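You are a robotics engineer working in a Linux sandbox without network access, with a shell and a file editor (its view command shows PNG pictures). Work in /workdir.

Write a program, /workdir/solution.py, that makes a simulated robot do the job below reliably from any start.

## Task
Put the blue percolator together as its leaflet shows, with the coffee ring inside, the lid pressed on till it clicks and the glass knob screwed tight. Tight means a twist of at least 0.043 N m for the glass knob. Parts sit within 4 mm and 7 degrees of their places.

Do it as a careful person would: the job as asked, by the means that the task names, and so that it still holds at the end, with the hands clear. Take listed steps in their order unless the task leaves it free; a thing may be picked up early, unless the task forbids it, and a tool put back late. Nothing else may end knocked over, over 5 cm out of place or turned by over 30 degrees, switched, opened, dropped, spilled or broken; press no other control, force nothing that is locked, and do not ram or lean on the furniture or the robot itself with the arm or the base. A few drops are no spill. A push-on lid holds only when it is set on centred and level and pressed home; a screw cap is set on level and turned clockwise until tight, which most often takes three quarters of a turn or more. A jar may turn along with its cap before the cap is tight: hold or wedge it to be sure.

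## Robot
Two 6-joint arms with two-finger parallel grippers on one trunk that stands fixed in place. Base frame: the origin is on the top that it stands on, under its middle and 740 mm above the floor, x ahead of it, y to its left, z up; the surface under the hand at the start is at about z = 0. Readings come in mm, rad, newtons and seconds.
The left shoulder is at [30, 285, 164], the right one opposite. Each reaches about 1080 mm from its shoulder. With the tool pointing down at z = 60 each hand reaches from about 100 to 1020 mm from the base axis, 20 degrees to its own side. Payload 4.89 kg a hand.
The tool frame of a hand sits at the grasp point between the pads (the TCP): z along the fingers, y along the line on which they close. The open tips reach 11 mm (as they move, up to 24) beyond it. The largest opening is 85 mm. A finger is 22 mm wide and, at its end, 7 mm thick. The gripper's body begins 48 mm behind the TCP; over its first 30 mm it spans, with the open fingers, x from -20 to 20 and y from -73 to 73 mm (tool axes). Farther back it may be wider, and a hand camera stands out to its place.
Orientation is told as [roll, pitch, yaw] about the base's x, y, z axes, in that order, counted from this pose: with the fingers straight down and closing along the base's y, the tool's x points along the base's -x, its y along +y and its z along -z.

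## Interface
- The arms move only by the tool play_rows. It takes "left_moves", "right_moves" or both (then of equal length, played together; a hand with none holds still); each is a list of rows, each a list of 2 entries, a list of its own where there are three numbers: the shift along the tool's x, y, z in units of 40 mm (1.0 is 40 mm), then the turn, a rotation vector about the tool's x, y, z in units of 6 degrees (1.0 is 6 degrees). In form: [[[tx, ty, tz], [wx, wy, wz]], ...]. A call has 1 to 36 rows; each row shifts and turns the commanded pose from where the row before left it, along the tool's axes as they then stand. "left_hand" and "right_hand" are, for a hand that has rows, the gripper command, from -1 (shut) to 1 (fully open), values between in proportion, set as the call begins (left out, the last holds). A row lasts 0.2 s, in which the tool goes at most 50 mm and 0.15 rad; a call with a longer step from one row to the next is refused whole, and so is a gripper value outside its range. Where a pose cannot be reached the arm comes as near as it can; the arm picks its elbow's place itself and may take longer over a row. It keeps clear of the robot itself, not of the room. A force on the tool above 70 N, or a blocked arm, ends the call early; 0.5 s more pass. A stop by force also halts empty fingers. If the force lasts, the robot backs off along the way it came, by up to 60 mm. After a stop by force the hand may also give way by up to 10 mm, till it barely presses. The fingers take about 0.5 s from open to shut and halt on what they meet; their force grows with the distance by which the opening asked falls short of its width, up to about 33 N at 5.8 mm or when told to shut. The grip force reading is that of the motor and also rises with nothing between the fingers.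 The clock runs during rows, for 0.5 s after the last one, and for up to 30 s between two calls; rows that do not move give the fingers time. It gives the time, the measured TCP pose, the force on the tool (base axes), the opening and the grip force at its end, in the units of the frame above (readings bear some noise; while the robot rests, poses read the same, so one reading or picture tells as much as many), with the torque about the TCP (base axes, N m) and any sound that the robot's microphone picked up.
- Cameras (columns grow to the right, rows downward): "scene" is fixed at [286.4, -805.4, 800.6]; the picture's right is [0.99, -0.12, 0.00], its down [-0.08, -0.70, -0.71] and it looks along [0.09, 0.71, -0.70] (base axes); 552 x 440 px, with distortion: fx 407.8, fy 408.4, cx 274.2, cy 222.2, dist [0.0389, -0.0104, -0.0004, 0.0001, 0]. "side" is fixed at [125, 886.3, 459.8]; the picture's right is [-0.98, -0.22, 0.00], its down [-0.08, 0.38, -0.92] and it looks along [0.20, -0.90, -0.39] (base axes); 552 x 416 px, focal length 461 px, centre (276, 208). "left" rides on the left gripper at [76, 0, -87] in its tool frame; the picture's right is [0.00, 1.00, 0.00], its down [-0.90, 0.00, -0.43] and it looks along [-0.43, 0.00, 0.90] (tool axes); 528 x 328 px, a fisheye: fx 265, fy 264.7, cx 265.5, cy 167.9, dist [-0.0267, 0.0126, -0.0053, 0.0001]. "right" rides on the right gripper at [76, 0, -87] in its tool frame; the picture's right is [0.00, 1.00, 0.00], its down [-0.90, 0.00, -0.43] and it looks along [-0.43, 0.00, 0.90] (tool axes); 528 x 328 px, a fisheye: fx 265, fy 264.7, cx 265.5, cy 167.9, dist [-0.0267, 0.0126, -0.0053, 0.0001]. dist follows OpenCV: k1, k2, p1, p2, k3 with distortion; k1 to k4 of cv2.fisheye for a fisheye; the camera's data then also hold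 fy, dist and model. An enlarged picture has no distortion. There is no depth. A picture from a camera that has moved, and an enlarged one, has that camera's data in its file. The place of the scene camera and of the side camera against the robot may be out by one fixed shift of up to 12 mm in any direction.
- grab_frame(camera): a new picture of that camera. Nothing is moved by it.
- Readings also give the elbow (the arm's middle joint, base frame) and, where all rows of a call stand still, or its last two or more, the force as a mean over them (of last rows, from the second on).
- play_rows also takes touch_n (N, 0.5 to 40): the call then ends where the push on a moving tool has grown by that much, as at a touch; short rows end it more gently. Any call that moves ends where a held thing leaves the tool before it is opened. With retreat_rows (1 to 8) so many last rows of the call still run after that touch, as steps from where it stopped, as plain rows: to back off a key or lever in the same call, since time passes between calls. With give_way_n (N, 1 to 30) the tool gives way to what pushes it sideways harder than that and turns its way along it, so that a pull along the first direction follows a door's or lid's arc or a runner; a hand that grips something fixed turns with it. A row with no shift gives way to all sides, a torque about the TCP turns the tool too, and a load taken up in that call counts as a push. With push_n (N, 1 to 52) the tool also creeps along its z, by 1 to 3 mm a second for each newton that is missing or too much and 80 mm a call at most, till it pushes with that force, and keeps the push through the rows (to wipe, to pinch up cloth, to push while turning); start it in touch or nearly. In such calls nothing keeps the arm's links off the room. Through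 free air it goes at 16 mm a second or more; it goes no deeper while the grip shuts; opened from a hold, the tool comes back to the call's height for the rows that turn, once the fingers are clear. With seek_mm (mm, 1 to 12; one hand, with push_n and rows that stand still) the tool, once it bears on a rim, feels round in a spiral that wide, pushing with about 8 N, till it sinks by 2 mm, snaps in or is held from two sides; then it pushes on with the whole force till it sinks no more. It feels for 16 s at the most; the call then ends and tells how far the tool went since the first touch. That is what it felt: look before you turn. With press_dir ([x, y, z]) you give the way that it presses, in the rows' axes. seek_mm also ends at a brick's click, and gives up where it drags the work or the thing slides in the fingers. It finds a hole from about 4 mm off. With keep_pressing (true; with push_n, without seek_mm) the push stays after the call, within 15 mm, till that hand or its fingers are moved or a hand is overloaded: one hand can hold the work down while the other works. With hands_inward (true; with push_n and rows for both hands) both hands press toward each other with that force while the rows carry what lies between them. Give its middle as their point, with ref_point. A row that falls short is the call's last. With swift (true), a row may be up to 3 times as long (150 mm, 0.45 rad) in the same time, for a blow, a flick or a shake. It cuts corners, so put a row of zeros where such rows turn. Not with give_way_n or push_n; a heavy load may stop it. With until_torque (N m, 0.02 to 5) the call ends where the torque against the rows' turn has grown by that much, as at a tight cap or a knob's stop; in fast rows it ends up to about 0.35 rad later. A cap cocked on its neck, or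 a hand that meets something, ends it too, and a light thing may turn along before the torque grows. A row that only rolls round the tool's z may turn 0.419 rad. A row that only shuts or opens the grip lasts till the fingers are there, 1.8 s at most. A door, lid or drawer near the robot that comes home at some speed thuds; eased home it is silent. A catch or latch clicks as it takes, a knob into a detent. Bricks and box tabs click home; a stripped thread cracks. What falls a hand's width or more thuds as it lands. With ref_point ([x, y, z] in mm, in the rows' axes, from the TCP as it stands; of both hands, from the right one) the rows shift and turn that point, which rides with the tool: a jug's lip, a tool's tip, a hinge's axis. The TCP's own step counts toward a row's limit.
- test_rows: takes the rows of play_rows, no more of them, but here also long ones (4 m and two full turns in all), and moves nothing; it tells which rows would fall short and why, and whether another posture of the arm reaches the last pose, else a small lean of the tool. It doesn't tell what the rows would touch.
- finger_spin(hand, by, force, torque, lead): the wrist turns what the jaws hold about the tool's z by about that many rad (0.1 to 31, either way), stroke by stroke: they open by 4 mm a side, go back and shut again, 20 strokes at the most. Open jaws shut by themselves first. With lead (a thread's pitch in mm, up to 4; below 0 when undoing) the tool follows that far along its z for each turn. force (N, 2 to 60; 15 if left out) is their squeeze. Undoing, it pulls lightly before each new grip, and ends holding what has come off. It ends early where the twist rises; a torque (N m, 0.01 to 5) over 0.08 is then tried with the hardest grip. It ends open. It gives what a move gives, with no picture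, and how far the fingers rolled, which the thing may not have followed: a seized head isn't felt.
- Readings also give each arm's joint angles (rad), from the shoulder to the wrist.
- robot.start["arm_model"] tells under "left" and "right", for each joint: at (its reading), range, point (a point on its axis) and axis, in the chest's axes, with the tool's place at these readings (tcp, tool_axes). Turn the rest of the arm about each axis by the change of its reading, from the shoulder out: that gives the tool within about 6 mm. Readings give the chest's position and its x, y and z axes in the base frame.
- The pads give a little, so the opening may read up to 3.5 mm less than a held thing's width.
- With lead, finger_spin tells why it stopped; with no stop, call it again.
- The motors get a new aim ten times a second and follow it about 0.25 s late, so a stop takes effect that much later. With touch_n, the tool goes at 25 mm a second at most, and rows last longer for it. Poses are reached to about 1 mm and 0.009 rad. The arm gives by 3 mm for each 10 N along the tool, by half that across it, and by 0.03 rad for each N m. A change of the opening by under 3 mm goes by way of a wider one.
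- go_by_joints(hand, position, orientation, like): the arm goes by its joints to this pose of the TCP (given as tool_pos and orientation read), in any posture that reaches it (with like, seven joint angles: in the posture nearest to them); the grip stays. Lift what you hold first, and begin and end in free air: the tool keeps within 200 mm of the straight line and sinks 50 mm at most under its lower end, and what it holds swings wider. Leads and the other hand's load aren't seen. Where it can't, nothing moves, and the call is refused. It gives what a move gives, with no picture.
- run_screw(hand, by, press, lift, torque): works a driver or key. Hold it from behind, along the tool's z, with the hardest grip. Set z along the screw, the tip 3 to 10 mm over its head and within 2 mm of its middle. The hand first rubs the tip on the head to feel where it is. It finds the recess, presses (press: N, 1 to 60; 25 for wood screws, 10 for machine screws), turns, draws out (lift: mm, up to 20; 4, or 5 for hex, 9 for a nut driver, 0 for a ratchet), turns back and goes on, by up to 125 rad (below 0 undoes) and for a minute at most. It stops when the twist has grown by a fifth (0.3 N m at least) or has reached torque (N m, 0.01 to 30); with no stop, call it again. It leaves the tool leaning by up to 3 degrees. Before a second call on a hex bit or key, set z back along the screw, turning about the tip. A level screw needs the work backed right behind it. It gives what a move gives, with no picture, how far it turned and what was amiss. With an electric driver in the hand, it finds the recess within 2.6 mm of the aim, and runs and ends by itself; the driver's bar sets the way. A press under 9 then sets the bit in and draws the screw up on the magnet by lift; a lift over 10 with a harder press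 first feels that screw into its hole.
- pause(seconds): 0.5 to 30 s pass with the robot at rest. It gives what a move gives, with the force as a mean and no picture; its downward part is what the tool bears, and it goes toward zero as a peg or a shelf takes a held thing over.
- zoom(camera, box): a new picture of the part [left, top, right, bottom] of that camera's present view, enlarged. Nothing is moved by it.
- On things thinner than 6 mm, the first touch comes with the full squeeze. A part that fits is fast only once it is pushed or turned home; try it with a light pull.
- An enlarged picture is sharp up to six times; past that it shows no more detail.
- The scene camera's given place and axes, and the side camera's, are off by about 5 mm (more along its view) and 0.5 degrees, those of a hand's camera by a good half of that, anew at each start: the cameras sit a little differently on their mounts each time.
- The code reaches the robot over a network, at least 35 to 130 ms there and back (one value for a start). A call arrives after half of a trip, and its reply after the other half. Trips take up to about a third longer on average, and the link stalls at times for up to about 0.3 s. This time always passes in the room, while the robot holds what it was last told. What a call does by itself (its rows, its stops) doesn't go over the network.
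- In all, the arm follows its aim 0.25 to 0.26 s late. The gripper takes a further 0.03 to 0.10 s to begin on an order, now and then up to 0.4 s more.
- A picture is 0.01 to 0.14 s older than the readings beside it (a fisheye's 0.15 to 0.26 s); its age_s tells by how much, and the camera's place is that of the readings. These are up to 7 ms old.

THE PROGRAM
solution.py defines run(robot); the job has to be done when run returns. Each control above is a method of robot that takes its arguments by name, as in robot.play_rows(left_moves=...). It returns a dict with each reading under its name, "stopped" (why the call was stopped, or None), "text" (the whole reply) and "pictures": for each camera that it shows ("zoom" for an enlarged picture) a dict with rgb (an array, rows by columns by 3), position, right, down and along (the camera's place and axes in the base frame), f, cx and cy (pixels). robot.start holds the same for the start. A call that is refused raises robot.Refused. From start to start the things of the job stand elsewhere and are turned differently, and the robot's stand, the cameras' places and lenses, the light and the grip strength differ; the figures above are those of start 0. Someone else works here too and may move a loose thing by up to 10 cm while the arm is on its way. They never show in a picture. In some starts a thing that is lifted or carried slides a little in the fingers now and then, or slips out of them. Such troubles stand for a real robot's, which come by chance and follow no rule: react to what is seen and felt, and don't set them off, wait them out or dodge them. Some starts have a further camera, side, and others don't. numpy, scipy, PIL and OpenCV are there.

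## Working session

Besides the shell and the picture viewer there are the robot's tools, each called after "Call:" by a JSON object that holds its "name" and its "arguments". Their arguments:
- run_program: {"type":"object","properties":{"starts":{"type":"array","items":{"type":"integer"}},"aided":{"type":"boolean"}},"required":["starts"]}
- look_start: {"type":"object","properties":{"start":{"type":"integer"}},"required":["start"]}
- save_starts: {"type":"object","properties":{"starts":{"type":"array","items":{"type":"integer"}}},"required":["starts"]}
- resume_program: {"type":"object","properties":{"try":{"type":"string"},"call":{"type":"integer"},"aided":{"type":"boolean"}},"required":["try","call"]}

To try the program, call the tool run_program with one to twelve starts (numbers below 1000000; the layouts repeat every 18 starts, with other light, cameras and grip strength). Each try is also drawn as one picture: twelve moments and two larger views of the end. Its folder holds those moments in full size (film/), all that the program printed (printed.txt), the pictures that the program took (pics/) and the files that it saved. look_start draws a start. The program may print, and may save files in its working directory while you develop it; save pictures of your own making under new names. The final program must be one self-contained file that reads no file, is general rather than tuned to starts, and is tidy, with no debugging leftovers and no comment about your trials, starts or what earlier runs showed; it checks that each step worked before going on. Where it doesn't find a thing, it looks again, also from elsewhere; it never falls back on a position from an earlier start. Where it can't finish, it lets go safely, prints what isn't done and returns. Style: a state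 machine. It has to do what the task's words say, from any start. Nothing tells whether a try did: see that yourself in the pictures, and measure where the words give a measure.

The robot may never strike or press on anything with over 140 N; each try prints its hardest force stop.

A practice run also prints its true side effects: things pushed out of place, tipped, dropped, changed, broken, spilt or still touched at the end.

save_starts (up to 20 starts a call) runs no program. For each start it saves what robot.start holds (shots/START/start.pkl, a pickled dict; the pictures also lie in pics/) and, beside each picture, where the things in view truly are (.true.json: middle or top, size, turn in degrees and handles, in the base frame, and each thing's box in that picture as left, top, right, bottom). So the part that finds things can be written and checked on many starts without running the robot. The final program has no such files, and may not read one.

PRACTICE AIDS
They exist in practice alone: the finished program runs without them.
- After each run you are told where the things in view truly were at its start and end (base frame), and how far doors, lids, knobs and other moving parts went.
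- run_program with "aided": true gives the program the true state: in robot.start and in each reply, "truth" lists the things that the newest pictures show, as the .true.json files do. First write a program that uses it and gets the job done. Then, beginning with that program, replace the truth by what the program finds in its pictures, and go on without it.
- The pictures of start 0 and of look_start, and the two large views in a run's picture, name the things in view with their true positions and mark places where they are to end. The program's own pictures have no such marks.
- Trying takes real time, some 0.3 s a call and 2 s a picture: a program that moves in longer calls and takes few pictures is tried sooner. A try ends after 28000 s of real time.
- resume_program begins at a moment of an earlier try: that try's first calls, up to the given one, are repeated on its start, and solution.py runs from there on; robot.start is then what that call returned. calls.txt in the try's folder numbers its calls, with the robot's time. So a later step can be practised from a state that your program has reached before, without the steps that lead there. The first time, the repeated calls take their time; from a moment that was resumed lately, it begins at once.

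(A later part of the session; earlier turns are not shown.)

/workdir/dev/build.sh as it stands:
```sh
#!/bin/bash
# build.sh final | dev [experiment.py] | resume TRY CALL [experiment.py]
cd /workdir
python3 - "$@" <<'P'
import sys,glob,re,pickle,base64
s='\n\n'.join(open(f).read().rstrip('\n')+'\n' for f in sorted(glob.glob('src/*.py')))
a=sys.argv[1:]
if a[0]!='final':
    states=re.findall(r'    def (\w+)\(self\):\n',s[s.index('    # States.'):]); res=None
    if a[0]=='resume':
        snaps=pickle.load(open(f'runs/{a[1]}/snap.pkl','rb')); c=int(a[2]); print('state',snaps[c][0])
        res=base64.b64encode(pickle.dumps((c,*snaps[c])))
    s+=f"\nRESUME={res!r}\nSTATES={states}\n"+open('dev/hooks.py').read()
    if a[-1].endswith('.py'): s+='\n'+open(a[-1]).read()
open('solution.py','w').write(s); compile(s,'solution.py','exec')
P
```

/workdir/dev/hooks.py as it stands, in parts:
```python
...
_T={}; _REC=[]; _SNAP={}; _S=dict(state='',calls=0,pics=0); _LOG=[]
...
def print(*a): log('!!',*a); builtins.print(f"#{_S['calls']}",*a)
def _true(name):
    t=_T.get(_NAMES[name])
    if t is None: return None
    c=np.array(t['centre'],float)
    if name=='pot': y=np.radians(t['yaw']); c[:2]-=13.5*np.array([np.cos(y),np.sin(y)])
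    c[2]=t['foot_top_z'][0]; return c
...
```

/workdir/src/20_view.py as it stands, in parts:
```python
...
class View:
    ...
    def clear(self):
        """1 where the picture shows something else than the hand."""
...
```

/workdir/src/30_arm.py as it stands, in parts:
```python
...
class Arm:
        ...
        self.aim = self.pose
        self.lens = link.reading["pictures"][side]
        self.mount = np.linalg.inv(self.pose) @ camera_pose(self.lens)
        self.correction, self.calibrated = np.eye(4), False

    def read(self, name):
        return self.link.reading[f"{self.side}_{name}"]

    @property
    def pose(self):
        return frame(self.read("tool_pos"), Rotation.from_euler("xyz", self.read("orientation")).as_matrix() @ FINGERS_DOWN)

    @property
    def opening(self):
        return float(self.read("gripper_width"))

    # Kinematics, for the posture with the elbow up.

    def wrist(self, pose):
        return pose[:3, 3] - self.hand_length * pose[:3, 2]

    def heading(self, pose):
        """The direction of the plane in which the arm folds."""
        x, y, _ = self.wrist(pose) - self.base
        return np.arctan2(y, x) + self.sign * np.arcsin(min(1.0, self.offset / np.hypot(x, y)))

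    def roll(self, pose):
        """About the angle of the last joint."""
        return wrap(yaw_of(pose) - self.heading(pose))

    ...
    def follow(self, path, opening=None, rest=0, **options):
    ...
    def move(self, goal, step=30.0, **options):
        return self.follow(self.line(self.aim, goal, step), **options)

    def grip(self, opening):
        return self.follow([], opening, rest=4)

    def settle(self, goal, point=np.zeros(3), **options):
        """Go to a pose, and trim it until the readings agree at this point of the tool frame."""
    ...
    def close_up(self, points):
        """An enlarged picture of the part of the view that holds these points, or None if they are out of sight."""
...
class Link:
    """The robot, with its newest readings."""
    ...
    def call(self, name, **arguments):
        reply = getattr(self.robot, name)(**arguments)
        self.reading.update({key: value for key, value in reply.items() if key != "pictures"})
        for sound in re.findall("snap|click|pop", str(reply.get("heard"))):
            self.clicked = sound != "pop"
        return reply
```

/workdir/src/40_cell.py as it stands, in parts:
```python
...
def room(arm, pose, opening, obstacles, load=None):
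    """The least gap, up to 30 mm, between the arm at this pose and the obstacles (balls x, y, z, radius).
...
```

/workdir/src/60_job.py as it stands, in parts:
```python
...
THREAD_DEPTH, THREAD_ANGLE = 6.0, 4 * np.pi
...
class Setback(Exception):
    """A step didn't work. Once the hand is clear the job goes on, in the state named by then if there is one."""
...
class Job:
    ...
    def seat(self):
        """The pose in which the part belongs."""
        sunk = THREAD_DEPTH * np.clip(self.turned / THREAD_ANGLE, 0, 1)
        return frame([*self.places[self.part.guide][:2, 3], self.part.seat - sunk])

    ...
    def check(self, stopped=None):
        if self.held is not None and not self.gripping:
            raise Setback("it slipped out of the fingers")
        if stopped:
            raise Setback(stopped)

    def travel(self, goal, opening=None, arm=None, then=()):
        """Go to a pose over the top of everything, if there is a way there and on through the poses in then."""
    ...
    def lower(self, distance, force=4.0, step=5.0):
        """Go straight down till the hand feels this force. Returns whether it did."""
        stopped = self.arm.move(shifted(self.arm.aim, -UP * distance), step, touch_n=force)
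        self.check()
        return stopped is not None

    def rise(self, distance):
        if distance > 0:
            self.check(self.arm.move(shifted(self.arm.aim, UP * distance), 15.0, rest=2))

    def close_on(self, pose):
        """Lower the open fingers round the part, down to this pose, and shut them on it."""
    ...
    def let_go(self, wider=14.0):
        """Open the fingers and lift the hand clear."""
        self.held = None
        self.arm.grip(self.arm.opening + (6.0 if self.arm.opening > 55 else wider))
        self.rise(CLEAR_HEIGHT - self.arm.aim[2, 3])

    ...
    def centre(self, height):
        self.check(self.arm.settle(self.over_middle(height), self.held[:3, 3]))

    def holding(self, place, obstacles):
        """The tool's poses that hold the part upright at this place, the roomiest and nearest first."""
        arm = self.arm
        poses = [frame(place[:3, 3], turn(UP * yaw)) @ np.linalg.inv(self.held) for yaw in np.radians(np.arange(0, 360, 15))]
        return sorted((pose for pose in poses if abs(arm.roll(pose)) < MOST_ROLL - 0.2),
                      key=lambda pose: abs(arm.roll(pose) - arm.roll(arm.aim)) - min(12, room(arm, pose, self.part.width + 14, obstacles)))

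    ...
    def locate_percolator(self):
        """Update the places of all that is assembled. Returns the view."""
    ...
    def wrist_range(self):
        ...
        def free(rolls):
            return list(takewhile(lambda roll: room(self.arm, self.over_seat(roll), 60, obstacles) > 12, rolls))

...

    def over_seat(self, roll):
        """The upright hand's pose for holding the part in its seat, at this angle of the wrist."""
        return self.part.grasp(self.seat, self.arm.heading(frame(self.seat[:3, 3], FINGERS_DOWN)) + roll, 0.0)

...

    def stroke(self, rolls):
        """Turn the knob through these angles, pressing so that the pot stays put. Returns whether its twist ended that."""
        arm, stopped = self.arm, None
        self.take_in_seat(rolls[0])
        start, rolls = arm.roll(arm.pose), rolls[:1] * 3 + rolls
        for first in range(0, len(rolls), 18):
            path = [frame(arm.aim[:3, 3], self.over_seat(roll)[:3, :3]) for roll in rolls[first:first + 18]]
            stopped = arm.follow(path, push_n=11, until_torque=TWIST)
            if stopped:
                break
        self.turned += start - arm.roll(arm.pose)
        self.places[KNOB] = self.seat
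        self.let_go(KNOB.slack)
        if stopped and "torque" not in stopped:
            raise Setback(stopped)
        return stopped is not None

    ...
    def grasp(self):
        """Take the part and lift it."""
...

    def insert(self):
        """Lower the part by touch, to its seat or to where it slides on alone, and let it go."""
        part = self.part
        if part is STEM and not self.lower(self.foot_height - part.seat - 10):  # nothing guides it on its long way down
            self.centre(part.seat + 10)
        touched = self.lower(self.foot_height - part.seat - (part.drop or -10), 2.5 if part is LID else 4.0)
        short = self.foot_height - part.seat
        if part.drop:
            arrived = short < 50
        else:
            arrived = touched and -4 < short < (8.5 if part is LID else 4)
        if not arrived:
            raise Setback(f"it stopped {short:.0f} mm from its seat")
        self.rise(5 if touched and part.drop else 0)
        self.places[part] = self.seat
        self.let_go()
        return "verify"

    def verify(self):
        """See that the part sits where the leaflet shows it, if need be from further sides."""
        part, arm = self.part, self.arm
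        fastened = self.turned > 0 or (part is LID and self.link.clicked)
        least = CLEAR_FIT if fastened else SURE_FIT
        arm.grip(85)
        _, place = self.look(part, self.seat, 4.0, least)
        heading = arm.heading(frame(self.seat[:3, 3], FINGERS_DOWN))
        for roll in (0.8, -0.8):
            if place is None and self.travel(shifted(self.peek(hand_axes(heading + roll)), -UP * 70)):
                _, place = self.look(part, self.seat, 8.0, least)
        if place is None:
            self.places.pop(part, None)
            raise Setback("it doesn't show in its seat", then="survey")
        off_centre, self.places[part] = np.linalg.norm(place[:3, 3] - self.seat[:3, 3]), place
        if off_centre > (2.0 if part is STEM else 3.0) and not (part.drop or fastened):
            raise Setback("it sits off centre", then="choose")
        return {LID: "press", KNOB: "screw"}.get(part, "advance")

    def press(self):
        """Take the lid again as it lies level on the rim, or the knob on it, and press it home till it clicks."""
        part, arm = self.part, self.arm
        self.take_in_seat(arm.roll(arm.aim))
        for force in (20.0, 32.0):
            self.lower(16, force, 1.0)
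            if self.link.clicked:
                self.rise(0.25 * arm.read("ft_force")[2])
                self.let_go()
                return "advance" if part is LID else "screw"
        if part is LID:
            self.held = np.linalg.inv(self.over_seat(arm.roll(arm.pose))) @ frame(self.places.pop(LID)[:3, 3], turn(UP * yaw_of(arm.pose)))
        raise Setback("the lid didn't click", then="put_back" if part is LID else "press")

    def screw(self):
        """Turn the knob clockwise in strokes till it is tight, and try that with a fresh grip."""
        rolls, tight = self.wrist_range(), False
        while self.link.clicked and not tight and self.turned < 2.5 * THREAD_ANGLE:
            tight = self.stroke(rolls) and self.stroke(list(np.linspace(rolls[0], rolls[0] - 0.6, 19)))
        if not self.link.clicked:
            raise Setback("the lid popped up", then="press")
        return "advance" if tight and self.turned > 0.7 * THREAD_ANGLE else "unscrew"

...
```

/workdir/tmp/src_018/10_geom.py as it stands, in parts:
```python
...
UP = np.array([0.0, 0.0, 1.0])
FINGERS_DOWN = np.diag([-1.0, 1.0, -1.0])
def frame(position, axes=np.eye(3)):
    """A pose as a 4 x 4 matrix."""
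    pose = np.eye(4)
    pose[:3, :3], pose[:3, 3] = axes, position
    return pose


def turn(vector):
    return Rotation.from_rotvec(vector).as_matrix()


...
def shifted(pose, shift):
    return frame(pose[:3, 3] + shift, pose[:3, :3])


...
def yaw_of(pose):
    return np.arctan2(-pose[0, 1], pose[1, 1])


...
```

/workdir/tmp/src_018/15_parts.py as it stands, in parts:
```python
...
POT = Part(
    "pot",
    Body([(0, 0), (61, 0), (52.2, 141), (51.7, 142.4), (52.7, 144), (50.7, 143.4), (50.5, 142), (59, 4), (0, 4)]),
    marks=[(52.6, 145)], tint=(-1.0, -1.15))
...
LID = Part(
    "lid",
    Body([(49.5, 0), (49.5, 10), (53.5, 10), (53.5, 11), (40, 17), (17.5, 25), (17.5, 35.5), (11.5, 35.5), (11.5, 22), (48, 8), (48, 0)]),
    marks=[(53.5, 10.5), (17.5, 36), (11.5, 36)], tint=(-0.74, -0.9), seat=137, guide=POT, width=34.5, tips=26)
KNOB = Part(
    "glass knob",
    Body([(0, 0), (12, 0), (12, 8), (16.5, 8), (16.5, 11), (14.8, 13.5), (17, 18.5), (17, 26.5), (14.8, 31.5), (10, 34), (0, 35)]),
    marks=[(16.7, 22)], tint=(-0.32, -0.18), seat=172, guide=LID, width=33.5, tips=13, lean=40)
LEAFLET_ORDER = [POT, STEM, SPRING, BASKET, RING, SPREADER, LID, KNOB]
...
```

```bash
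cd /workdir; for d in runs/021_start{48,43,47,37,40,41}; do echo == $d; sed -n '/align lid/,/advance lid/p' $d/log.txt | grep -v "t=" | cut -c1-160; done; sed -n 40,75p runs/008_start0/printed.txt | cut -c1-260
```

```text
== runs/021_start48
   #209 p=[339.5, -92.3, 188.4] F=[0.5, 0.3, -0.7] Tz=0.01 w=34.2 row 9 (right hand): TOUCH as was asked; the comman 
   #218 p=[340.7, -90.1, 185.4] F=[-0.9, -1.0, 0.2] Tz=0.04 w=58.5 None 
   #220 p=[341.1, -91.0, 184.9] F=[0.3, -1.3, -0.2] Tz=0.01 w=34.1 row 11 (right hand): TOUCH as was asked; the comma snap
== runs/021_start43
   #227 p=[292.4, -108.7, 195.3] F=[0.0, -0.2, -0.2] Tz=-0.02 w=34.6 row 8 (right hand): TOUCH as was asked; the comman 
   #237 p=[291.3, -111.6, 186.6] F=[-0.3, -0.7, 0.1] Tz=-0.01 w=59.4 None 
   #239 p=[291.5, -112.0, 184.9] F=[-0.8, 0.3, 0.7] Tz=-0.03 w=35.0 row 10 (right hand): TOUCH as was asked; the comma snap
== runs/021_start47
   #253 p=[386.1, -145.4, 187.8] F=[1.1, 0.7, 1.8] Tz=-0.04 w=34.9 row 9 (right hand): TOUCH as was asked; the comman 
   #262 p=[386.3, -144.7, 185.1] F=[-0.6, -0.8, -0.6] Tz=-0.01 w=58.6 None 
   #264 p=[386.0, -145.0, 184.8] F=[-0.8, -0.4, 1.1] Tz=0.01 w=34.5 row 11 (right hand): TOUCH as was asked; the comma snap
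== runs/021_start37
   #267 p=[381.8, 117.2, 191.5] F=[0.3, -0.3, -0.2] Tz=0.0 w=34.8 row 8 (right hand): TOUCH as was asked; the comman 
   #278 p=[380.9, 117.2, 185.8] F=[-0.2, -0.7, -0.4] Tz=-0.03 w=58.7 None 
   #280 p=[382.2, 117.2, 185.1] F=[1.4, -2.6, 1.5] Tz=0.0 w=35.0 row 10 (right hand): TOUCH as was asked; the comma snap
== runs/021_start40
   #212 p=[154.5, -64.2, 192.0] F=[-0.1, 0.2, -0.5] Tz=0.0 w=34.0 row 8 (right hand): TOUCH as was asked; the comman 
   #221 p=[154.5, -61.2, 186.5] F=[0.0, 0.3, 0.0] Tz=0.01 w=58.3 None 
   #223 p=[155.2, -61.8, 185.2] F=[-1.2, -1.8, 2.3] Tz=-0.04 w=34.1 row 11 (right hand): TOUCH as was asked; the comma snap
== runs/021_start41
   #223 p=[301.0, 1.9, 187.8] F=[-0.5, 0.6, 0.1] Tz=-0.03 w=34.9 row 9 (right hand): TOUCH as was asked; the comman 
   #235 p=[301.6, 2.9, 185.9] F=[-0.5, 0.3, 0.4] Tz=0.01 w=57.9 None 
   #237 p=[301.9, 3.0, 184.9] F=[-0.3, -0.6, 0.4] Tz=0.05 w=34.7 row 11 (right hand): TOUCH as was asked; the comma snap
move       t=195.5 p=[351.0, -434.7, 99.0] o=[0.002, 0.004, 0.0] F=[0.4, 0.1, 1.3] T=[-0.04, 0.04, 0.05] w=60.1 g=0.1 stop=None
move       t=198.2 p=[353.1, -435.5, 52.0] o=[0.0, 0.0, 0.0] F=[-0.2, 0.3, -0.2] T=[-0.04, -0.04, 0.0] w=60.1 g=0.1 stop=None
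  trim     t=199.0 p=[353.3, -434.7, 51.7] o=[0.0, 0.0, 0.0] F=[0.2, -0.6, 0.3] T=[-0.01, 0.01, -0.04] w=60.1 g=0.0 stop=None
move       t=199.8 p=[353.2, -434.5, 48.6] o=[0.0, 0.001, 0.0] F=[0.0, -0.3, 0.9] T=[-0.02, 0.02, 0.01] w=60.1 g=0.1 stop=None
grip       t=201.6 p=[353.1, -434.9, 48.7] o=[-0.002, 0.0, 0.0] F=[0.9, 0.1, -0.2] T=[-0.02, -0.03, 0.01] w=34.6 g=32.8 stop=None
move       t=202.9 p=[353.9, -435.9, 68.4] o=[0.0, 0.0, 0.0] F=[-0.6, -0.2, -0.2] T=[-0.01, -0.01, 0.01] w=34.6 g=32.9 stop=None
   TRUTH percolator lid [353.0, -436.0, 38.0] -64.0 0 [20.0, 56.0] {}
move       t=204.6 p=[349.7, -434.7, 258.8] o=[0.0, 0.0, 0.0] F=[0.5, 0.0, -0.8] T=[0.02, 0.01, 0.01] w=34.6 g=33.3 stop=None
move       t=206.8 p=[424.3, -202.6, 260.4] o=[0.0, 0.001, 0.002] F=[0.0, -0.5, -0.5] T=[-0.01, -0.03, -0.02] w=34.6 g=32.8 stop=None
   TRUTH percolator lid [424.0, -203.0, 230.0] -64.0 0 [211.0, 248.0] {}
move       t=208.2 p=[425.4, -202.0, 198.5] o=[0.0, 0.0, 0.0] F=[0.4, -0.1, -0.8] T=[-0.02, 0.03, 0.02] w=34.6 g=32.1 stop=None
  trim     t=209.0 p=[426.0, -200.9, 198.3] o=[0.0, 0.001, 0.0] F=[-0.1, -0.1, -1.1] T=[-0.01, -0.02, 0.01] w=34.6 g=32.8 stop=None
  trim     t=209.9 p=[424.7, -201.0, 198.2] o=[0.0, 0.0, 0.0] F=[0.3, 0.0, -0.2] T=[-0.02, -0.03, -0.05] w=34.6 g=33.3 stop=None
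touch      t=212.2 p=[425.2, -200.8, 187.2] o=[0.0, 0.0, 0.002] F=[0.0, 0.4, 0.1] T=[-0.01, 0.02, -0.01] w=34.6 g=32.8 stop=stopped in row 8 (right hand): the force on the tool changed by as much as was asked; the commanded pose now lies on the row's line, as 
      | stopped in row 8 (right hand): the force on the tool changed by as much as was asked; the commanded pose now lies on the row's line, as far along as the tool got
   TRUTH lid [425.0, -201.0, 156.0] -64.0 0 [138.0, 174.0] {}
   TRUTH pot [411.0, -201.0, 73.0] -178.0 0 [0.0, 145.0] {}
press      t=213.8 p=[425.3, -200.9, 187.1] o=[-0.002, 0.0, 0.0] F=[-0.4, -0.6, 2.5] T=[0.03, -0.02, 0.04] w=34.6 g=33.5 stop=None
   TRUTH lid [425.0, -201.0, 156.0] -64.0 0 [138.0, 174.0] {}
press      t=215.2 p=[425.6, -200.8, 187.0] o=[-0.002, 0.0, 0.0] F=[-1.3, -0.4, 7.7] T=[-0.03, 0.04, 0.01] w=34.6 g=33.0 stop=None
   TRUTH lid [425.0, -201.0, 156.0] -64.0 0 [138.0, 174.0] {}
press      t=216.7 p=[425.8, -201.2, 187.2] o=[-0.002, 0.0, 0.0] F=[-1.3, -1.1, 9.9] T=[-0.03, 0.06, 0.0] w=34.6 g=32.6 stop=None
   TRUTH lid [426.0, -201.0, 156.0] -64.0 0 [138.0, 174.0] {}
press      t=218.1 p=[425.7, -201.2, 186.1] o=[-0.002, -0.002, 0.0] F=[-1.9, -0.6, 12.5] T=[-0.06, 0.02, 0.02] w=34.6 g=32.7 stop=None
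      | heard: snap
   TRUTH lid [425.0, -201.0, 155.0] -64.0 0 [137.0, 173.0] {}
press      t=219.5 p=[425.6, -201.1, 186.1] o=[-0.002, -0.003, 0.002] F=[-1.4, -1.0, 18.3] T=[-0.03, 0.07, 0.04] w=34.6 g=32.6 stop=None
   TRUTH lid [425.0, -201.0, 155.0] -64.0 0 [137.0, 173.0] {}
press      t=220.9 p=[425.5, -200.9, 184.7] o=[0.002, -0.005, 0.004] F=[-1.1, 1.7, 19.3] T=[-0.03, 0.04, 0.07] w=34.6 g=33.1 stop=None
   TRUTH lid [425.0, -201.0, 155.0] -65.0 0 [137.0, 173.0] {}
press      t=222.4 p=[425.6, -201.0, 184.7] o=[0.002, -0.005, 0.004] F=[-2.6, 1.2, 22.5] T=[-0.04, 0.05, 0.08] w=34.6 g=32.6 stop=None
   TRUTH lid [425.0, -201.0, 155.0] -65.0 0 [137.0, 173.0] {}
press      t=223.8 p=[425.6, -201.0, 184.7] o=[0.002, -0.005, 0.004] F=[-2.8, 1.7, 24.5] T=[-0.05, 0.06, 0.06] w=34.6 g=32.7 stop=None
   TRUTH lid [425.0, -201.0, 155.0] -65.0 0 [137.0, 173.0] {}
press      t=225.2 p=[425.6, -201.0, 184.6] o=[0.002, -0.005, 0.004] F=[-4.2, 0.6, 30.2] T=[-0.01, 0.1, 0.05] w=34.6 g=32.3 stop=None
   TRUTH lid [425.0, -201.0, 155.0] -65.0 0 [137.0, 173.0] {}
```

```bash
cd /workdir; cat > dev/e_lid.py <<'E'
def tell(j,what,look=False):
    a=j.arm; r=j.link.reading
    s=''
    if look:
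        j.close_up(LID,j.seat,5); t=_T['percolator lid']; p=_T['enamel percolator pot']
        s=f" lid {t['centre']} {t['foot_top_z']} tilt {t['tilt']} rel yaw {t['yaw']-p['yaw']} pot {_true('pot').round(1)}"
    builtins.print(f"{what:12s} z={a.pose[2,3]:.1f} F={a.read('ft_force')} w={a.opening} heard={' '.join(_H)}{s}"); _H.clear()
_H=[]
_c2=Link.call
def _c3(self,name,**a):
    r=_c2(self,name,**a)
    if r.get('heard'): _H.append(str(r['heard']))
    return r
Link.call=_c3
def before(j,state):
    a=j.arm
    if state!='insert': return
    j.lower(j.foot_height-127,2.5); tell(j,'touch')
    j.link.call('pause',seconds=3); tell(j,'pause',1)
    held=j.held; j.held=None
    a.grip(49); tell(j,'open',1)
    j.link.call('pause',seconds=2); tell(j,'pause')
    for k in range(4):
        a.grip(0); tell(j,'grip')
        a.follow([],rest=12,push_n=20); tell(j,'push20',1)
        a.follow([],rest=12,push_n=35); tell(j,'push35',1)
        j.rise(10); tell(j,'up10',1)
        j.rise(12); tell(j,'up12',1)
        a.move(frame(a.aim[:3,3],turn(UP*0.12)@a.aim[:3,:3]))
        j.held=held; j.centre(160); j.lower(30,2.5); j.held=None; tell(j,'touch',1)
        a.grip(49); tell(j,'open',1)
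        a.settle(j.over_seat(a.roll(a.aim)))
    return 'end'
E
dev/build.sh resume 021_start38 208 dev/e_lid.py; grep -n "" runs/021_start38/calls.txt | sed -n 205,212p
```

```text
state insert
205:205 337.0 s zoom
206:206 337.8 s zoom
207:207 339.3 s play_rows
208:208 340.1 s play_rows
209:209 342.5 s play_rows
210:210 344.1 s play_rows
211:211 346.1 s play_rows
212:212 347.9 s play_rows
```

Call:
{"name": "resume_program", "arguments": {"try": "021_start38", "call": 208, "aided": true}}

```text
start 38: the program ran to its end; ended at 577 s after 148 calls; force stops 0; side effects: none; picture: runs/022_start38/film.png
truly, at the start (base frame, mm): enamel percolator pot middle [271.0, -50.0, 73.0], turned 162.0 degrees; pump stem middle [247.0, 361.0, 80.0], turned -48.0 degrees; basket spring middle [201.0, 181.0, 8.0], turned -125.0 degrees; coffee basket middle [387.0, 326.0, 23.0], turned 77.0 degrees; coffee filter ring middle [382.0, 151.0, 13.0], turned 12.0 degrees; spreader plate middle [228.0, -311.0, 9.0], turned 111.0 degrees; percolator lid middle [324.0, -491.0, 18.0], turned 167.0 degrees; glass knob middle [431.0, -86.0, 18.0], turned -20.0 degrees; percolator leaflet middle [630.0, 30.0, 133.0], turned -94.0 degrees
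truly, at the end (base frame, mm): enamel percolator pot middle [272.0, -47.0, 73.0], turned 163.0 degrees; pump stem middle [286.0, -49.0, 84.0], turned -122.0 degrees; coffee basket middle [287.0, -49.0, 107.0], turned 12.0 degrees; coffee filter ring middle [285.0, -51.0, 101.0], turned -19.0 degrees; spreader plate middle [287.0, -50.0, 139.0], turned 154.0 degrees; percolator lid middle [285.0, -51.0, 155.0], turned -103.0 degrees; glass knob middle [431.0, -86.0, 18.0], turned -20.0 degrees; red knob middle [270.0, 760.0, 14.0], turned -155.0 degrees; red knob middle [355.0, 760.0, 14.0], turned -40.0 degrees; burner cap middle [440.0, 760.0, 8.0], turned -90.0 degrees; small grate middle [270.0, 890.0, 21.0], turned -92.0 degrees
#209 lid, insert: it slipped out of the fingers
#219 lid, verify: it doesn't show in its seat
touch        z=187.0 F=[-0.1, -1.3, 1.9] w=35.0 heard=
pause        z=187.1 F=[0.1, -0.7, 0.0] w=35.0 heard= lid [287.0, -52.0, 156.0] [138.0, 174.0] tilt 0 rel yaw -265.0 pot [286.8 -52.2   0. ]
open         z=187.1 F=[-0.2, -0.2, 0.0] w=49.1 heard= lid [287.0, -52.0, 156.0] [138.0, 174.0] tilt 0 rel yaw -265.0 pot [286.8 -52.2   0. ]
pause        z=187.1 F=[0.3, -0.9, 0.7] w=49.1 heard=
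grip         z=187.3 F=[0.6, 0.3, -0.8] w=34.6 heard=
push20       z=185.1 F=[-0.5, -4.8, 19.8] w=34.6 heard=snap lid [287.0, -52.0, 155.0] [137.0, 173.0] tilt 0 rel yaw -265.0 pot [286.8 -52.2   0. ]
push35       z=184.8 F=[-3.1, -6.5, 34.0] w=34.6 heard= lid [287.0, -51.0, 155.0] [137.0, 173.0] tilt 0 rel yaw -265.0 pot [286.8 -51.2   0. ]
up10         z=184.8 F=[0.5, -2.6, 11.8] w=34.6 heard= lid [288.0, -51.0, 155.0] [137.0, 173.0] tilt 0 rel yaw -265.0 pot [286.8 -51.2   0. ]
#281 lid, insert: the arm fell short
#355 Not done: lid, glass knob. The lid: it isn't to be found where a hand can take it.
sounds snap calls 356 pics 39 real 317
```

```bash
cd /workdir; cat > dev/e_lid.py <<'E'
def tell(j,what,look=False):
    a=j.arm; r=j.link.reading
    s=''
    if look:
        j.close_up(LID,j.seat,5); t=_T['percolator lid']; p=_T['enamel percolator pot']
        s=f" lid {t['centre'][:2]} {t['foot_top_z']} tilt {t['tilt']} yaw {t['yaw']-p['yaw']} pot {_true('pot').round(1)} {p['tilt']}"
    (builtins.print if _S.get('loud') or _H else log)(f"{what:8s} z={a.pose[2,3]:.1f} F={a.read('ft_force')} w={a.opening} heard={' '.join(_H)}{s}"); _H.clear()
_H=[]
_c2=Link.call
def _c3(self,name,**a):
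    r=_c2(self,name,**a)
    if r.get('heard'): _H.append(str(r['heard']))
    return r
Link.call=_c3
def push(j,n):
    j.arm.follow([],rest=10,push_n=n); tell(j,f'push{n}',1)
    j.arm.move(shifted(j.arm.aim,UP*0.3*n),rest=2); j.arm.aim=j.arm.pose
def before(j,state):
    a=j.arm
    if state=='choose': LEAFLET_ORDER[:]=[POT,LID,KNOB]
    if state!='insert': return
    held=j.held
    for k in range(24):
        j.held=held; j.centre(152); j.lower(25,2.5); j.held=None; tell(j,f'touch{k}')
        a.grip(49); tell(j,'open',1)
        if j.link.clicked: break
        a.settle(j.over_seat(a.roll(a.aim))); a.grip(0)
        held=np.linalg.inv(a.pose)@frame(j.seat[:3,3]+UP,turn(UP*yaw_of(a.pose)))
        j.rise(15); a.move(frame(a.aim[:3,3],turn(UP*0.07)@a.aim[:3,:3]))
    else: return 'end'
    _S['loud']=1
    a.settle(j.over_seat(a.roll(a.aim))); a.grip(0); tell(j,'grip',1)
    push(j,20); push(j,35)
    a.move(shifted(a.aim,UP*6),2,rest=2); tell(j,'up6',1)
    j.lower(12,4,1); tell(j,'down',1)
    for k in range(3):
        a.grip(49); a.settle(shifted(j.over_seat(a.roll(a.aim)),a.aim[:3,1]*(k+1))); a.grip(0); tell(j,f'grip off {k+1}',1)
        if not j.link.clicked: break
    a.grip(49); a.settle(j.over_seat(a.roll(a.aim))); a.grip(0)
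    push(j,20); push(j,35)
    if not j.link.clicked:
        for h in (3,8,20):
            a.move(shifted(a.aim,UP*h),2,rest=2); tell(j,f'up{h}',1)
            j.lower(h+10,20,1); tell(j,'down',1)
            if j.link.clicked: break
    a.grip(49)
    return 'end'
E
dev/build.sh dev dev/e_lid.py
```

```text
(no output)
```

Call:
{"name": "run_program", "arguments": {"starts": [38,44,48], "aided": true}}

```text
start 38: the program ran to its end; ended at 160 s after 111 calls; force stops 0; side effects: none; picture: runs/023_start38/film.png
truly, at the start (base frame, mm): enamel percolator pot middle [271.0, -50.0, 73.0], turned 162.0 degrees; pump stem middle [247.0, 361.0, 80.0], turned -48.0 degrees; basket spring middle [201.0, 181.0, 8.0], turned -125.0 degrees; coffee basket middle [387.0, 326.0, 23.0], turned 77.0 degrees; coffee filter ring middle [382.0, 151.0, 13.0], turned 12.0 degrees; spreader plate middle [228.0, -311.0, 9.0], turned 111.0 degrees; percolator lid middle [324.0, -491.0, 18.0], turned 167.0 degrees; glass knob middle [431.0, -86.0, 18.0], turned -20.0 degrees; percolator leaflet middle [630.0, 30.0, 133.0], turned -94.0 degrees
truly, at the end (base frame, mm): enamel percolator pot middle [272.0, -49.0, 73.0], turned 162.0 degrees; pump stem middle [247.0, 361.0, 80.0], turned -48.0 degrees; basket spring middle [201.0, 181.0, 8.0], turned -125.0 degrees; coffee basket middle [387.0, 326.0, 23.0], turned 77.0 degrees; coffee filter ring middle [382.0, 151.0, 13.0], turned 12.0 degrees; spreader plate middle [228.0, -311.0, 9.0], turned 111.0 degrees; percolator lid middle [285.0, -53.0, 156.0], turned -99.0 degrees; glass knob middle [431.0, -86.0, 18.0], turned -20.0 degrees; percolator leaflet middle [630.0, 30.0, 133.0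], turned -94.0 degrees; red knob middle [355.0, 760.0, 14.0], turned -40.0 degrees; burner cap middle [440.0, 760.0, 8.0], turned -90.0 degrees
open     z=186.0 F=[-0.4, 0.3, -0.3] w=49.3 heard=snap lid [284.0, -54.0] [138.0, 174.0] tilt 0 yaw -261.0 pot [283.8 -54.2   0. ] 0
grip     z=186.3 F=[-0.6, -0.8, 0.3] w=35.0 heard= lid [284.0, -54.0] [138.0, 175.0] tilt 0 yaw -261.0 pot [283.8 -53.2   0. ] 0
push20   z=186.1 F=[-4.8, -3.4, 20.4] w=35.0 heard= lid [284.0, -54.0] [138.0, 174.0] tilt 0 yaw -261.0 pot [283.8 -53.2   0. ] 0
push35   z=185.8 F=[-6.1, -3.6, 33.9] w=35.0 heard= lid [285.0, -53.0] [138.0, 174.0] tilt 0 yaw -261.0 pot [283.8 -53.2   0. ] 0
up6      z=187.0 F=[0.3, -0.5, -5.7] w=35.0 heard= lid [284.0, -54.0] [139.0, 176.0] tilt 0 yaw -261.0 pot [283.8 -54.2   1. ] 0
down     z=185.8 F=[0.4, -0.8, 0.1] w=35.0 heard= lid [284.0, -54.0] [138.0, 174.0] tilt 0 yaw -261.0 pot [283.8 -54.2   0. ] 0
grip off 1 z=186.2 F=[2.1, -1.1, -0.1] w=34.9 heard= lid [284.0, -54.0] [138.0, 175.0] tilt 0 yaw -261.0 pot [283.8 -53.2   0. ] 0
grip off 2 z=186.3 F=[-0.4, 0.9, -1.0] w=34.8 heard= lid [282.0, -52.0] [138.0, 174.0] tilt 0 yaw -261.0 pot [281.8 -52.2   0. ] 0
grip off 3 z=186.1 F=[0.1, -1.2, 1.0] w=34.8 heard= lid [282.0, -52.0] [138.0, 174.0] tilt 0 yaw -261.0 pot [281.8 -51.2   0. ] 0
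push20   z=186.2 F=[-4.9, -2.9, 19.5] w=35.0 heard= lid [284.0, -53.0] [138.0, 174.0] tilt 0 yaw -261.0 pot [283.8 -53.2   0. ] 0
push35   z=186.0 F=[-7.0, -6.5, 34.3] w=35.0 heard= lid [284.0, -53.0] [138.0, 174.0] tilt 0 yaw -261.0 pot [283.8 -53.2   0. ] 0
sounds snap calls 111 pics 30 real 233

start 44: the program ran to its end; ended at 215 s after 145 calls; force stops 0; side effects: none; picture: runs/023_start44/film.png
truly, at the start (base frame, mm): enamel percolator pot middle [262.0, 26.0, 73.0], turned -85.0 degrees; pump stem middle [95.0, 177.0, 80.0], turned 66.0 degrees; basket spring middle [424.0, 221.0, 8.0], turned -157.0 degrees; coffee basket middle [410.0, 124.0, 23.0], turned 90.0 degrees; coffee filter ring middle [266.0, 299.0, 13.0], turned 114.0 degrees; spreader plate middle [263.0, -297.0, 9.0], turned 114.0 degrees; percolator lid middle [425.0, -341.0, 18.0], turned -51.0 degrees; glass knob middle [335.0, -475.0, 18.0], turned -164.0 degrees; percolator leaflet middle [648.0, -10.0, 133.0], turned -90.0 degrees
truly, at the end (base frame, mm): enamel percolator pot middle [262.0, 27.0, 73.0], turned -84.0 degrees; pump stem middle [95.0, 177.0, 80.0], turned 66.0 degrees; basket spring middle [424.0, 221.0, 8.0], turned -157.0 degrees; coffee basket middle [410.0, 124.0, 23.0], turned 90.0 degrees; coffee filter ring middle [266.0, 299.0, 13.0], turned 114.0 degrees; spreader plate middle [263.0, -297.0, 9.0], turned 114.0 degrees; percolator lid middle [261.0, 40.0, 155.0], turned -10.0 degrees; glass knob middle [335.0, -475.0, 18.0], turned -164.0 degrees; percolator leaflet middle [648.0, -10.0, 133.0], turned -90.0 degrees; red knob middle [270.0, 760.0, 14.0], turned -155.0 degrees; red knob middle [355.0, 760.0, 14.0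], turned -40.0 degrees; burner cap middle [440.0, 760.0, 8.0], turned -90.0 degrees; small grate middle [270.0, 890.0, 21.0], turned -92.0 degrees
#54 lid, carry: it slipped out of the fingers
touch0   z=187.0 F=[-0.9, 1.3, -1.4] w=35.1 heard=thud snap
grip     z=186.9 F=[0.2, 0.5, -0.2] w=34.8 heard= lid [261.0, 39.0] [137.0, 173.0] tilt 0 yaw 74.0 pot [260.8  39.4   0. ] 0
push20   z=184.8 F=[-2.4, -3.8, 18.8] w=34.8 heard= lid [261.0, 40.0] [137.0, 173.0] tilt 0 yaw 74.0 pot [260.8  39.4   0. ] 0
push35   z=184.6 F=[-4.5, -5.8, 32.2] w=34.8 heard= lid [261.0, 40.0] [137.0, 173.0] tilt 0 yaw 75.0 pot [260.8  39.4   0. ] 0
up6      z=185.8 F=[-0.4, 0.4, -5.7] w=34.8 heard= lid [260.0, 40.0] [138.0, 174.0] tilt 0 yaw 75.0 pot [260.8  39.4   1. ] 0
down     z=185.0 F=[-0.6, -0.4, 0.5] w=34.8 heard= lid [261.0, 40.0] [137.0, 173.0] tilt 0 yaw 75.0 pot [260.8  39.4   0. ] 0
grip off 1 z=186.1 F=[-0.2, -0.2, 0.5] w=34.7 heard= lid [260.0, 40.0] [137.0, 173.0] tilt 0 yaw 75.0 pot [260.8  39.4   0. ] 0
grip off 2 z=186.4 F=[1.5, -1.9, 0.7] w=34.8 heard= lid [260.0, 41.0] [137.0, 174.0] tilt 0 yaw 75.0 pot [259.8  40.4   0. ] 0
grip off 3 z=186.0 F=[1.4, -0.5, 0.2] w=35.1 heard= lid [260.0, 41.0] [137.0, 174.0] tilt 0 yaw 75.0 pot [259.8  40.4   0. ] 0
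push20   z=184.8 F=[-5.6, -1.7, 19.6] w=34.9 heard= lid [261.0, 40.0] [137.0, 173.0] tilt 0 yaw 75.0 pot [260.8  39.4   0. ] 0
push35   z=184.7 F=[-7.9, -4.2, 34.7] w=34.9 heard= lid [261.0, 40.0] [137.0, 173.0] tilt 0 yaw 74.0 pot [260.6  39.4   0. ] 0
sounds thud snap calls 145 pics 37 real 302

start 48: the program ran to its end; ended at 168 s after 120 calls; force stops 0; side effects: none; picture: runs/023_start48/film.png
truly, at the start (base frame, mm): enamel percolator pot middle [339.0, -77.0, 73.0], turned 99.0 degrees; pump stem middle [199.0, 155.0, 80.0], turned 147.0 degrees; basket spring middle [452.0, 189.0, 8.0], turned 9.0 degrees; coffee basket middle [365.0, 106.0, 23.0], turned 103.0 degrees; coffee filter ring middle [311.0, 397.0, 13.0], turned 154.0 degrees; spreader plate middle [158.0, -6.0, 9.0], turned -128.0 degrees; percolator lid middle [372.0, -270.0, 18.0], turned -11.0 degrees; glass knob middle [118.0, -312.0, 18.0], turned 62.0 degrees; percolator leaflet middle [649.0, -25.0, 133.0], turned -90.0 degrees
truly, at the end (base frame, mm): enamel percolator pot middle [340.0, -75.0, 73.0], turned 98.0 degrees; pump stem middle [199.0, 155.0, 80.0], turned 147.0 degrees; basket spring middle [452.0, 189.0, 8.0], turned 9.0 degrees; coffee basket middle [365.0, 106.0, 23.0], turned 103.0 degrees; coffee filter ring middle [311.0, 397.0, 13.0], turned 154.0 degrees; spreader plate middle [158.0, -6.0, 9.0], turned -128.0 degrees; percolator lid middle [341.0, -89.0, 156.0], turned 23.0 degrees; glass knob middle [118.0, -312.0, 18.0], turned 62.0 degrees; percolator leaflet middle [649.0, -25.0, 133.0], turned -90.0 degrees; red knob middle [270.0, 760.0, 14.0], turned -155.0 degrees; red knob middle [355.0, 760.0, 14.0], turned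 -40.0 degrees; burner cap middle [440.0, 760.0, 8.0], turned -90.0 degrees; small grate middle [270.0, 890.0, 21.0], turned -92.0 degrees
open     z=186.0 F=[-0.2, -0.6, -0.6] w=49.1 heard=snap lid [341.0, -90.0] [138.0, 174.0] tilt 0 yaw -75.0 pot [341.1 -90.3   0. ] 0
grip     z=186.2 F=[-1.6, -2.6, 1.6] w=34.0 heard= lid [340.0, -90.0] [138.0, 175.0] tilt 0 yaw -75.0 pot [341.1 -90.3   0. ] 0
push20   z=186.2 F=[-5.0, -2.9, 19.9] w=34.0 heard= lid [341.0, -90.0] [138.0, 174.0] tilt 0 yaw -75.0 pot [341.1 -90.3   0. ] 0
push35   z=185.9 F=[-7.0, -9.1, 34.6] w=34.0 heard= lid [341.0, -90.0] [138.0, 175.0] tilt 0 yaw -75.0 pot [341.1 -89.3   0. ] 0
up6      z=187.2 F=[-0.1, 0.5, -6.7] w=34.0 heard= lid [341.0, -89.0] [140.0, 176.0] tilt 0 yaw -75.0 pot [341.1 -89.3   1. ] 0
down     z=186.0 F=[-2.3, 0.1, -0.3] w=34.0 heard= lid [341.0, -90.0] [138.0, 174.0] tilt 0 yaw -75.0 pot [341.1 -89.3   0. ] 0
grip off 1 z=186.2 F=[-0.2, -0.3, 0.6] w=33.9 heard= lid [340.0, -89.0] [138.0, 174.0] tilt 0 yaw -75.0 pot [341.1 -89.3   0. ] 0
grip off 2 z=186.2 F=[0.9, -1.2, -0.5] w=33.9 heard= lid [340.0, -89.0] [138.0, 174.0] tilt 0 yaw -74.0 pot [339.9 -88.4   0. ] 0
grip off 3 z=186.2 F=[0.5, -1.7, 0.7] w=34.2 heard= lid [340.0, -88.0] [138.0, 175.0] tilt 0 yaw -74.0 pot [339.9 -87.4   0. ] 0
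push20   z=186.0 F=[-4.1, -3.1, 19.8] w=34.2 heard= lid [340.0, -89.0] [138.0, 174.0] tilt 0 yaw -75.0 pot [340.9 -89.4   0. ] 0
push35   z=186.0 F=[-7.4, -6.2, 33.9] w=34.2 heard= lid [341.0, -89.0] [138.0, 174.0] tilt 0 yaw -75.0 pot [340.9 -88.4   0. ] 0
sounds snap calls 120 pics 31 real 254
```

```bash
cd /workdir; cat > dev/sub.py <<'E'
def sub(f,old,new,n=1):
    f={'J':'src/60_job.py','A':'src/30_arm.py','C':'src/40_cell.py','V':'src/20_view.py','S':'src/25_sight.py','P':'src/15_parts.py','G':'src/10_geom.py','H':'dev/hooks.py'}.get(f,f)
    s=open(f).read()
    if isinstance(old,tuple): i=s.index(old[0]); old=s[i:s.index(old[1],i)]
    assert s.count(old)>=1,(f,old); assert n!=1 or s.count(old)==1,(f,old,s.count(old)); open(f,'w').write(s.replace(old,new))
E
python3 - <<'E'
exec(open('dev/sub.py').read())
sub('J',('    @property\n    def seat(self)','    @property\n    def gripping'),'''    @property
    def seat(self):
        return self.seat_of(self.part)

    def seat_of(self, part):
        """The pose in which a part belongs."""
        sunk = THREAD_DEPTH * np.clip(self.turned / THREAD_ANGLE, 0, 1) * (part is KNOB)
        return frame([*self.places[part.guide][:2, 3], part.seat - sunk])

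    def top_of(self, parts):
        return max(self.places[part][2, 3] + part.body.height for part in parts)

''')
sub('J','room(self.arm, self.over_seat(roll), 60','room(self.arm, self.over_seat(KNOB, roll), 60')
sub('J',('    def over_seat(','    def stroke('),'''    def over_seat(self, part, roll):
        """The upright hand's pose for holding a part in its seat, at this angle of the wrist."""
        seat = self.seat_of(part)
        return part.grasp(seat, self.arm.heading(frame(seat[:3, 3], FINGERS_DOWN)) + roll, 0.0)

    def take_in_seat(self, part, roll):
        """Shut the upright hand on a part where it sits."""
        above = UP * (self.top_of(self.percolator) - part.seat - part.tips + 10)
        if not self.travel(shifted(self.over_seat(part, roll), above), part.width + part.slack, then=[self.over_seat(part, roll)]):
            raise Setback("no way to it")
        self.locate_percolator()
        self.check(self.arm.settle(shifted(self.over_seat(part, roll), above)))
        self.close_on(self.over_seat(part, roll))

''')
sub('J','self.take_in_seat(rolls[0])','self.take_in_seat(KNOB, rolls[0])')
sub('J','self.over_seat(roll)[:3, :3]','self.over_seat(KNOB, roll)[:3, :3]')
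sub('J','''        arm = self.arm
        entry = max(self.places[part][2, 3] + part.body.height for part in self.stack)
''','''        arm, entry = self.arm, self.top_of(self.stack)
''')
sub('J',('    def insert(self)','    def verify'),'''    def insert(self):
        """Lower the part by touch, to its seat or to where it slides on alone, and let it go."""
        part = self.part
        touched = self.lower(self.foot_height - part.seat - (part.drop or 14))
        if not touched and not part.drop:
            if part.guide is POT:  # no rod keeps it centred on its way down
                self.centre(self.foot_height)
            touched = self.lower(24, 2.5, 1.5)
        short = self.foot_height - part.seat
        if not (short < 50 if part.drop else touched and -4 < short < (10 if part is LID else 4)):
            raise Setback(f"it stopped {short:.0f} mm from its seat")
        if part is LID and short < 2.5:
            return "press"
        self.rise(5 if touched and part.drop else 0)
        self.places[part] = self.seat
        self.let_go()
        return "verify"

''')
sub('J',('    def press(self)','    def screw'),'''    def press(self):
        """Press the lid home by its collar till it clicks."""
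        part, arm = self.part, self.arm
        if self.held is None:
            self.take_in_seat(LID, arm.roll(arm.aim))
        for force, lift in ((20.0, 0), (32.0, 4), (32.0, 0)):
            self.lower(20, force, 1.0)
            self.rise(0.3 * arm.read("ft_force")[2])
            if self.link.clicked:
                self.places[LID] = self.seat_of(LID)
                self.let_go()
                return "advance" if part is LID else "screw"
            self.rise(lift)
        if part is LID and self.held is None:
            self.held = np.linalg.inv(arm.pose) @ frame(self.places.pop(LID)[:3, 3], turn(UP * yaw_of(arm.pose)))
        raise Setback("the lid didn't click", then="put_back" if part is LID else "press")

''')
E
cat > dev/e_lid2.py <<'E'
def before(j,state):
    a=j.arm
    if state=='choose': LEAFLET_ORDER[:]=[POT,LID,KNOB]
    if state!='insert' or j.part is not LID: return
    held=j.held
    for k in range(10):
        j.held=held; j.centre(152); j.lower(25,2.5); j.held=None
        if j.link.clicked: builtins.print('A'); break
        a.grip(49)
        if j.link.clicked: builtins.print('B'); break
        a.settle(j.over_seat(LID,a.roll(a.aim))); a.grip(0)
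        held=np.linalg.inv(a.pose)@frame(j.seat[:3,3]+UP,turn(UP*yaw_of(a.pose)))
        j.rise(15)
    j.places[LID]=j.seat; j.let_go(); return 'verify'
E
dev/build.sh dev dev/e_lid2.py
```

```text
(no output)
```

Call:
{"name": "run_program", "arguments": {"starts": [38,48,41,47], "aided": true}}

```text
start 38: the program ran to its end; ended at 347 s after 203 calls; force stops 0; side effects: none; picture: runs/024_start38/film.png
truly, at the start (base frame, mm): enamel percolator pot middle [271.0, -50.0, 73.0], turned 162.0 degrees; pump stem middle [247.0, 361.0, 80.0], turned -48.0 degrees; basket spring middle [201.0, 181.0, 8.0], turned -125.0 degrees; coffee basket middle [387.0, 326.0, 23.0], turned 77.0 degrees; coffee filter ring middle [382.0, 151.0, 13.0], turned 12.0 degrees; spreader plate middle [228.0, -311.0, 9.0], turned 111.0 degrees; percolator lid middle [324.0, -491.0, 18.0], turned 167.0 degrees; glass knob middle [431.0, -86.0, 18.0], turned -20.0 degrees; percolator leaflet middle [630.0, 30.0, 133.0], turned -94.0 degrees
truly, at the end (base frame, mm): enamel percolator pot middle [272.0, -41.0, 73.0], turned 155.0 degrees; pump stem middle [247.0, 361.0, 80.0], turned -48.0 degrees; basket spring middle [201.0, 181.0, 8.0], turned -125.0 degrees; coffee basket middle [387.0, 326.0, 23.0], turned 77.0 degrees; coffee filter ring middle [382.0, 151.0, 13.0], turned 12.0 degrees; spreader plate middle [228.0, -311.0, 9.0], turned 111.0 degrees; percolator lid middle [286.0, -46.0, 155.0], turned -114.0 degrees; glass knob middle [286.0, -46.0, 184.0], turned -9.0 degrees; percolator leaflet middle [630.0, 30.0, 133.0], turned -94.0 degrees; red knob middle [355.0, 760.0, 14.0], turned -40.0 degrees; burner cap middle [440.0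, 760.0, 8.0], turned -90.0 degrees
#55 lid, carry: it slipped out of the fingers
B
#149 glass knob, screw: the lid popped up
sounds snap pop pop snap calls 203 pics 39 real 485

start 48: the program ran to its end; ended at 313 s after 193 calls; force stops 0; side effects: none; picture: runs/024_start48/film.png
truly, at the start (base frame, mm): enamel percolator pot middle [339.0, -77.0, 73.0], turned 99.0 degrees; pump stem middle [199.0, 155.0, 80.0], turned 147.0 degrees; basket spring middle [452.0, 189.0, 8.0], turned 9.0 degrees; coffee basket middle [365.0, 106.0, 23.0], turned 103.0 degrees; coffee filter ring middle [311.0, 397.0, 13.0], turned 154.0 degrees; spreader plate middle [158.0, -6.0, 9.0], turned -128.0 degrees; percolator lid middle [372.0, -270.0, 18.0], turned -11.0 degrees; glass knob middle [118.0, -312.0, 18.0], turned 62.0 degrees; percolator leaflet middle [649.0, -25.0, 133.0], turned -90.0 degrees
truly, at the end (base frame, mm): enamel percolator pot middle [341.0, -72.0, 73.0], turned 93.0 degrees; pump stem middle [199.0, 155.0, 80.0], turned 147.0 degrees; basket spring middle [452.0, 189.0, 8.0], turned 9.0 degrees; coffee basket middle [365.0, 106.0, 23.0], turned 103.0 degrees; coffee filter ring middle [311.0, 397.0, 13.0], turned 154.0 degrees; spreader plate middle [158.0, -6.0, 9.0], turned -128.0 degrees; percolator lid middle [341.0, -86.0, 155.0], turned 12.0 degrees; glass knob middle [341.0, -86.0, 184.0], turned 57.0 degrees; percolator leaflet middle [649.0, -25.0, 133.0], turned -90.0 degrees; red knob middle [270.0, 760.0, 14.0], turned -155.0 degrees; red knob middle [355.0, 760.0, 14.0], turned -40.0 degrees; burner cap middle [440.0, 760.0, 8.0], turned -90.0 degrees; small grate middle [270.0, 890.0, 21.0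], turned -92.0 degrees
A
#103 glass knob, approach: the arm fell short
sounds snap calls 193 pics 31 real 428

start 41: the program ran to its end; ended at 290 s after 173 calls; force stops 0; side effects: none; picture: runs/024_start41/film.png
truly, at the start (base frame, mm): enamel percolator pot middle [300.0, -12.0, 73.0], turned -94.0 degrees; pump stem middle [131.0, 80.0, 80.0], turned 89.0 degrees; basket spring middle [159.0, -14.0, 8.0], turned 40.0 degrees; coffee basket middle [422.0, 218.0, 23.0], turned -43.0 degrees; coffee filter ring middle [231.0, 250.0, 13.0], turned -44.0 degrees; spreader plate middle [435.0, 0.0, 9.0], turned 97.0 degrees; percolator lid middle [340.0, -202.0, 18.0], turned 114.0 degrees; glass knob middle [158.0, -145.0, 18.0], turned -158.0 degrees; percolator leaflet middle [599.0, 25.0, 133.0], turned -90.0 degrees
truly, at the end (base frame, mm): enamel percolator pot middle [297.0, -8.0, 73.0], turned -94.0 degrees; pump stem middle [131.0, 80.0, 80.0], turned 89.0 degrees; basket spring middle [159.0, -14.0, 8.0], turned 40.0 degrees; coffee basket middle [422.0, 218.0, 23.0], turned -43.0 degrees; coffee filter ring middle [231.0, 250.0, 13.0], turned -44.0 degrees; spreader plate middle [435.0, 0.0, 9.0], turned 97.0 degrees; percolator lid middle [299.0, 6.0, 156.0], turned 146.0 degrees; glass knob middle [299.0, 6.0, 185.0], turned -160.0 degrees; percolator leaflet middle [599.0, 25.0, 133.0], turned -90.0 degrees; red knob middle [305.0, 810.0, 14.0], turned -40.0 degrees; red knob middle [220.0, 810.0, 14.0], turned -155.0 degrees; burner cap middle [390.0, 810.0, 8.0], turned -90.0 degrees
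B
sounds snap calls 173 pics 30 real 389

start 47: the program ran to its end; ended at 368 s after 229 calls; force stops 0; side effects: none; picture: runs/024_start47/film.png
truly, at the start (base frame, mm): enamel percolator pot middle [390.0, -158.0, 73.0], turned -69.0 degrees; pump stem middle [334.0, 363.0, 80.0], turned -112.0 degrees; basket spring middle [298.0, 441.0, 8.0], turned 78.0 degrees; coffee basket middle [465.0, 226.0, 23.0], turned 164.0 degrees; coffee filter ring middle [353.0, 564.0, 13.0], turned -93.0 degrees; spreader plate middle [275.0, 57.0, 9.0], turned 129.0 degrees; percolator lid middle [196.0, -227.0, 18.0], turned -37.0 degrees; glass knob middle [211.0, -356.0, 18.0], turned 89.0 degrees; percolator leaflet middle [643.0, 182.0, 133.0], turned -89.0 degrees
truly, at the end (base frame, mm): enamel percolator pot middle [387.0, -159.0, 73.0], turned -72.0 degrees; pump stem middle [334.0, 363.0, 80.0], turned -112.0 degrees; basket spring middle [298.0, 441.0, 8.0], turned 78.0 degrees; coffee basket middle [465.0, 226.0, 23.0], turned 164.0 degrees; coffee filter ring middle [353.0, 564.0, 13.0], turned -93.0 degrees; spreader plate middle [275.0, 57.0, 9.0], turned 129.0 degrees; percolator lid middle [383.0, -145.0, 156.0], turned -39.0 degrees; glass knob middle [383.0, -145.0, 185.0], turned 118.0 degrees; red knob middle [270.0, 860.0, 14.0], turned -155.0 degrees; red knob middle [355.0, 860.0, 14.0], turned -40.0 degrees
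B
#130 glass knob, insert: it stopped -6 mm from its seat
#142 glass knob, insert: it stopped -9 mm from its seat
sounds snap calls 229 pics 39 real 521
```

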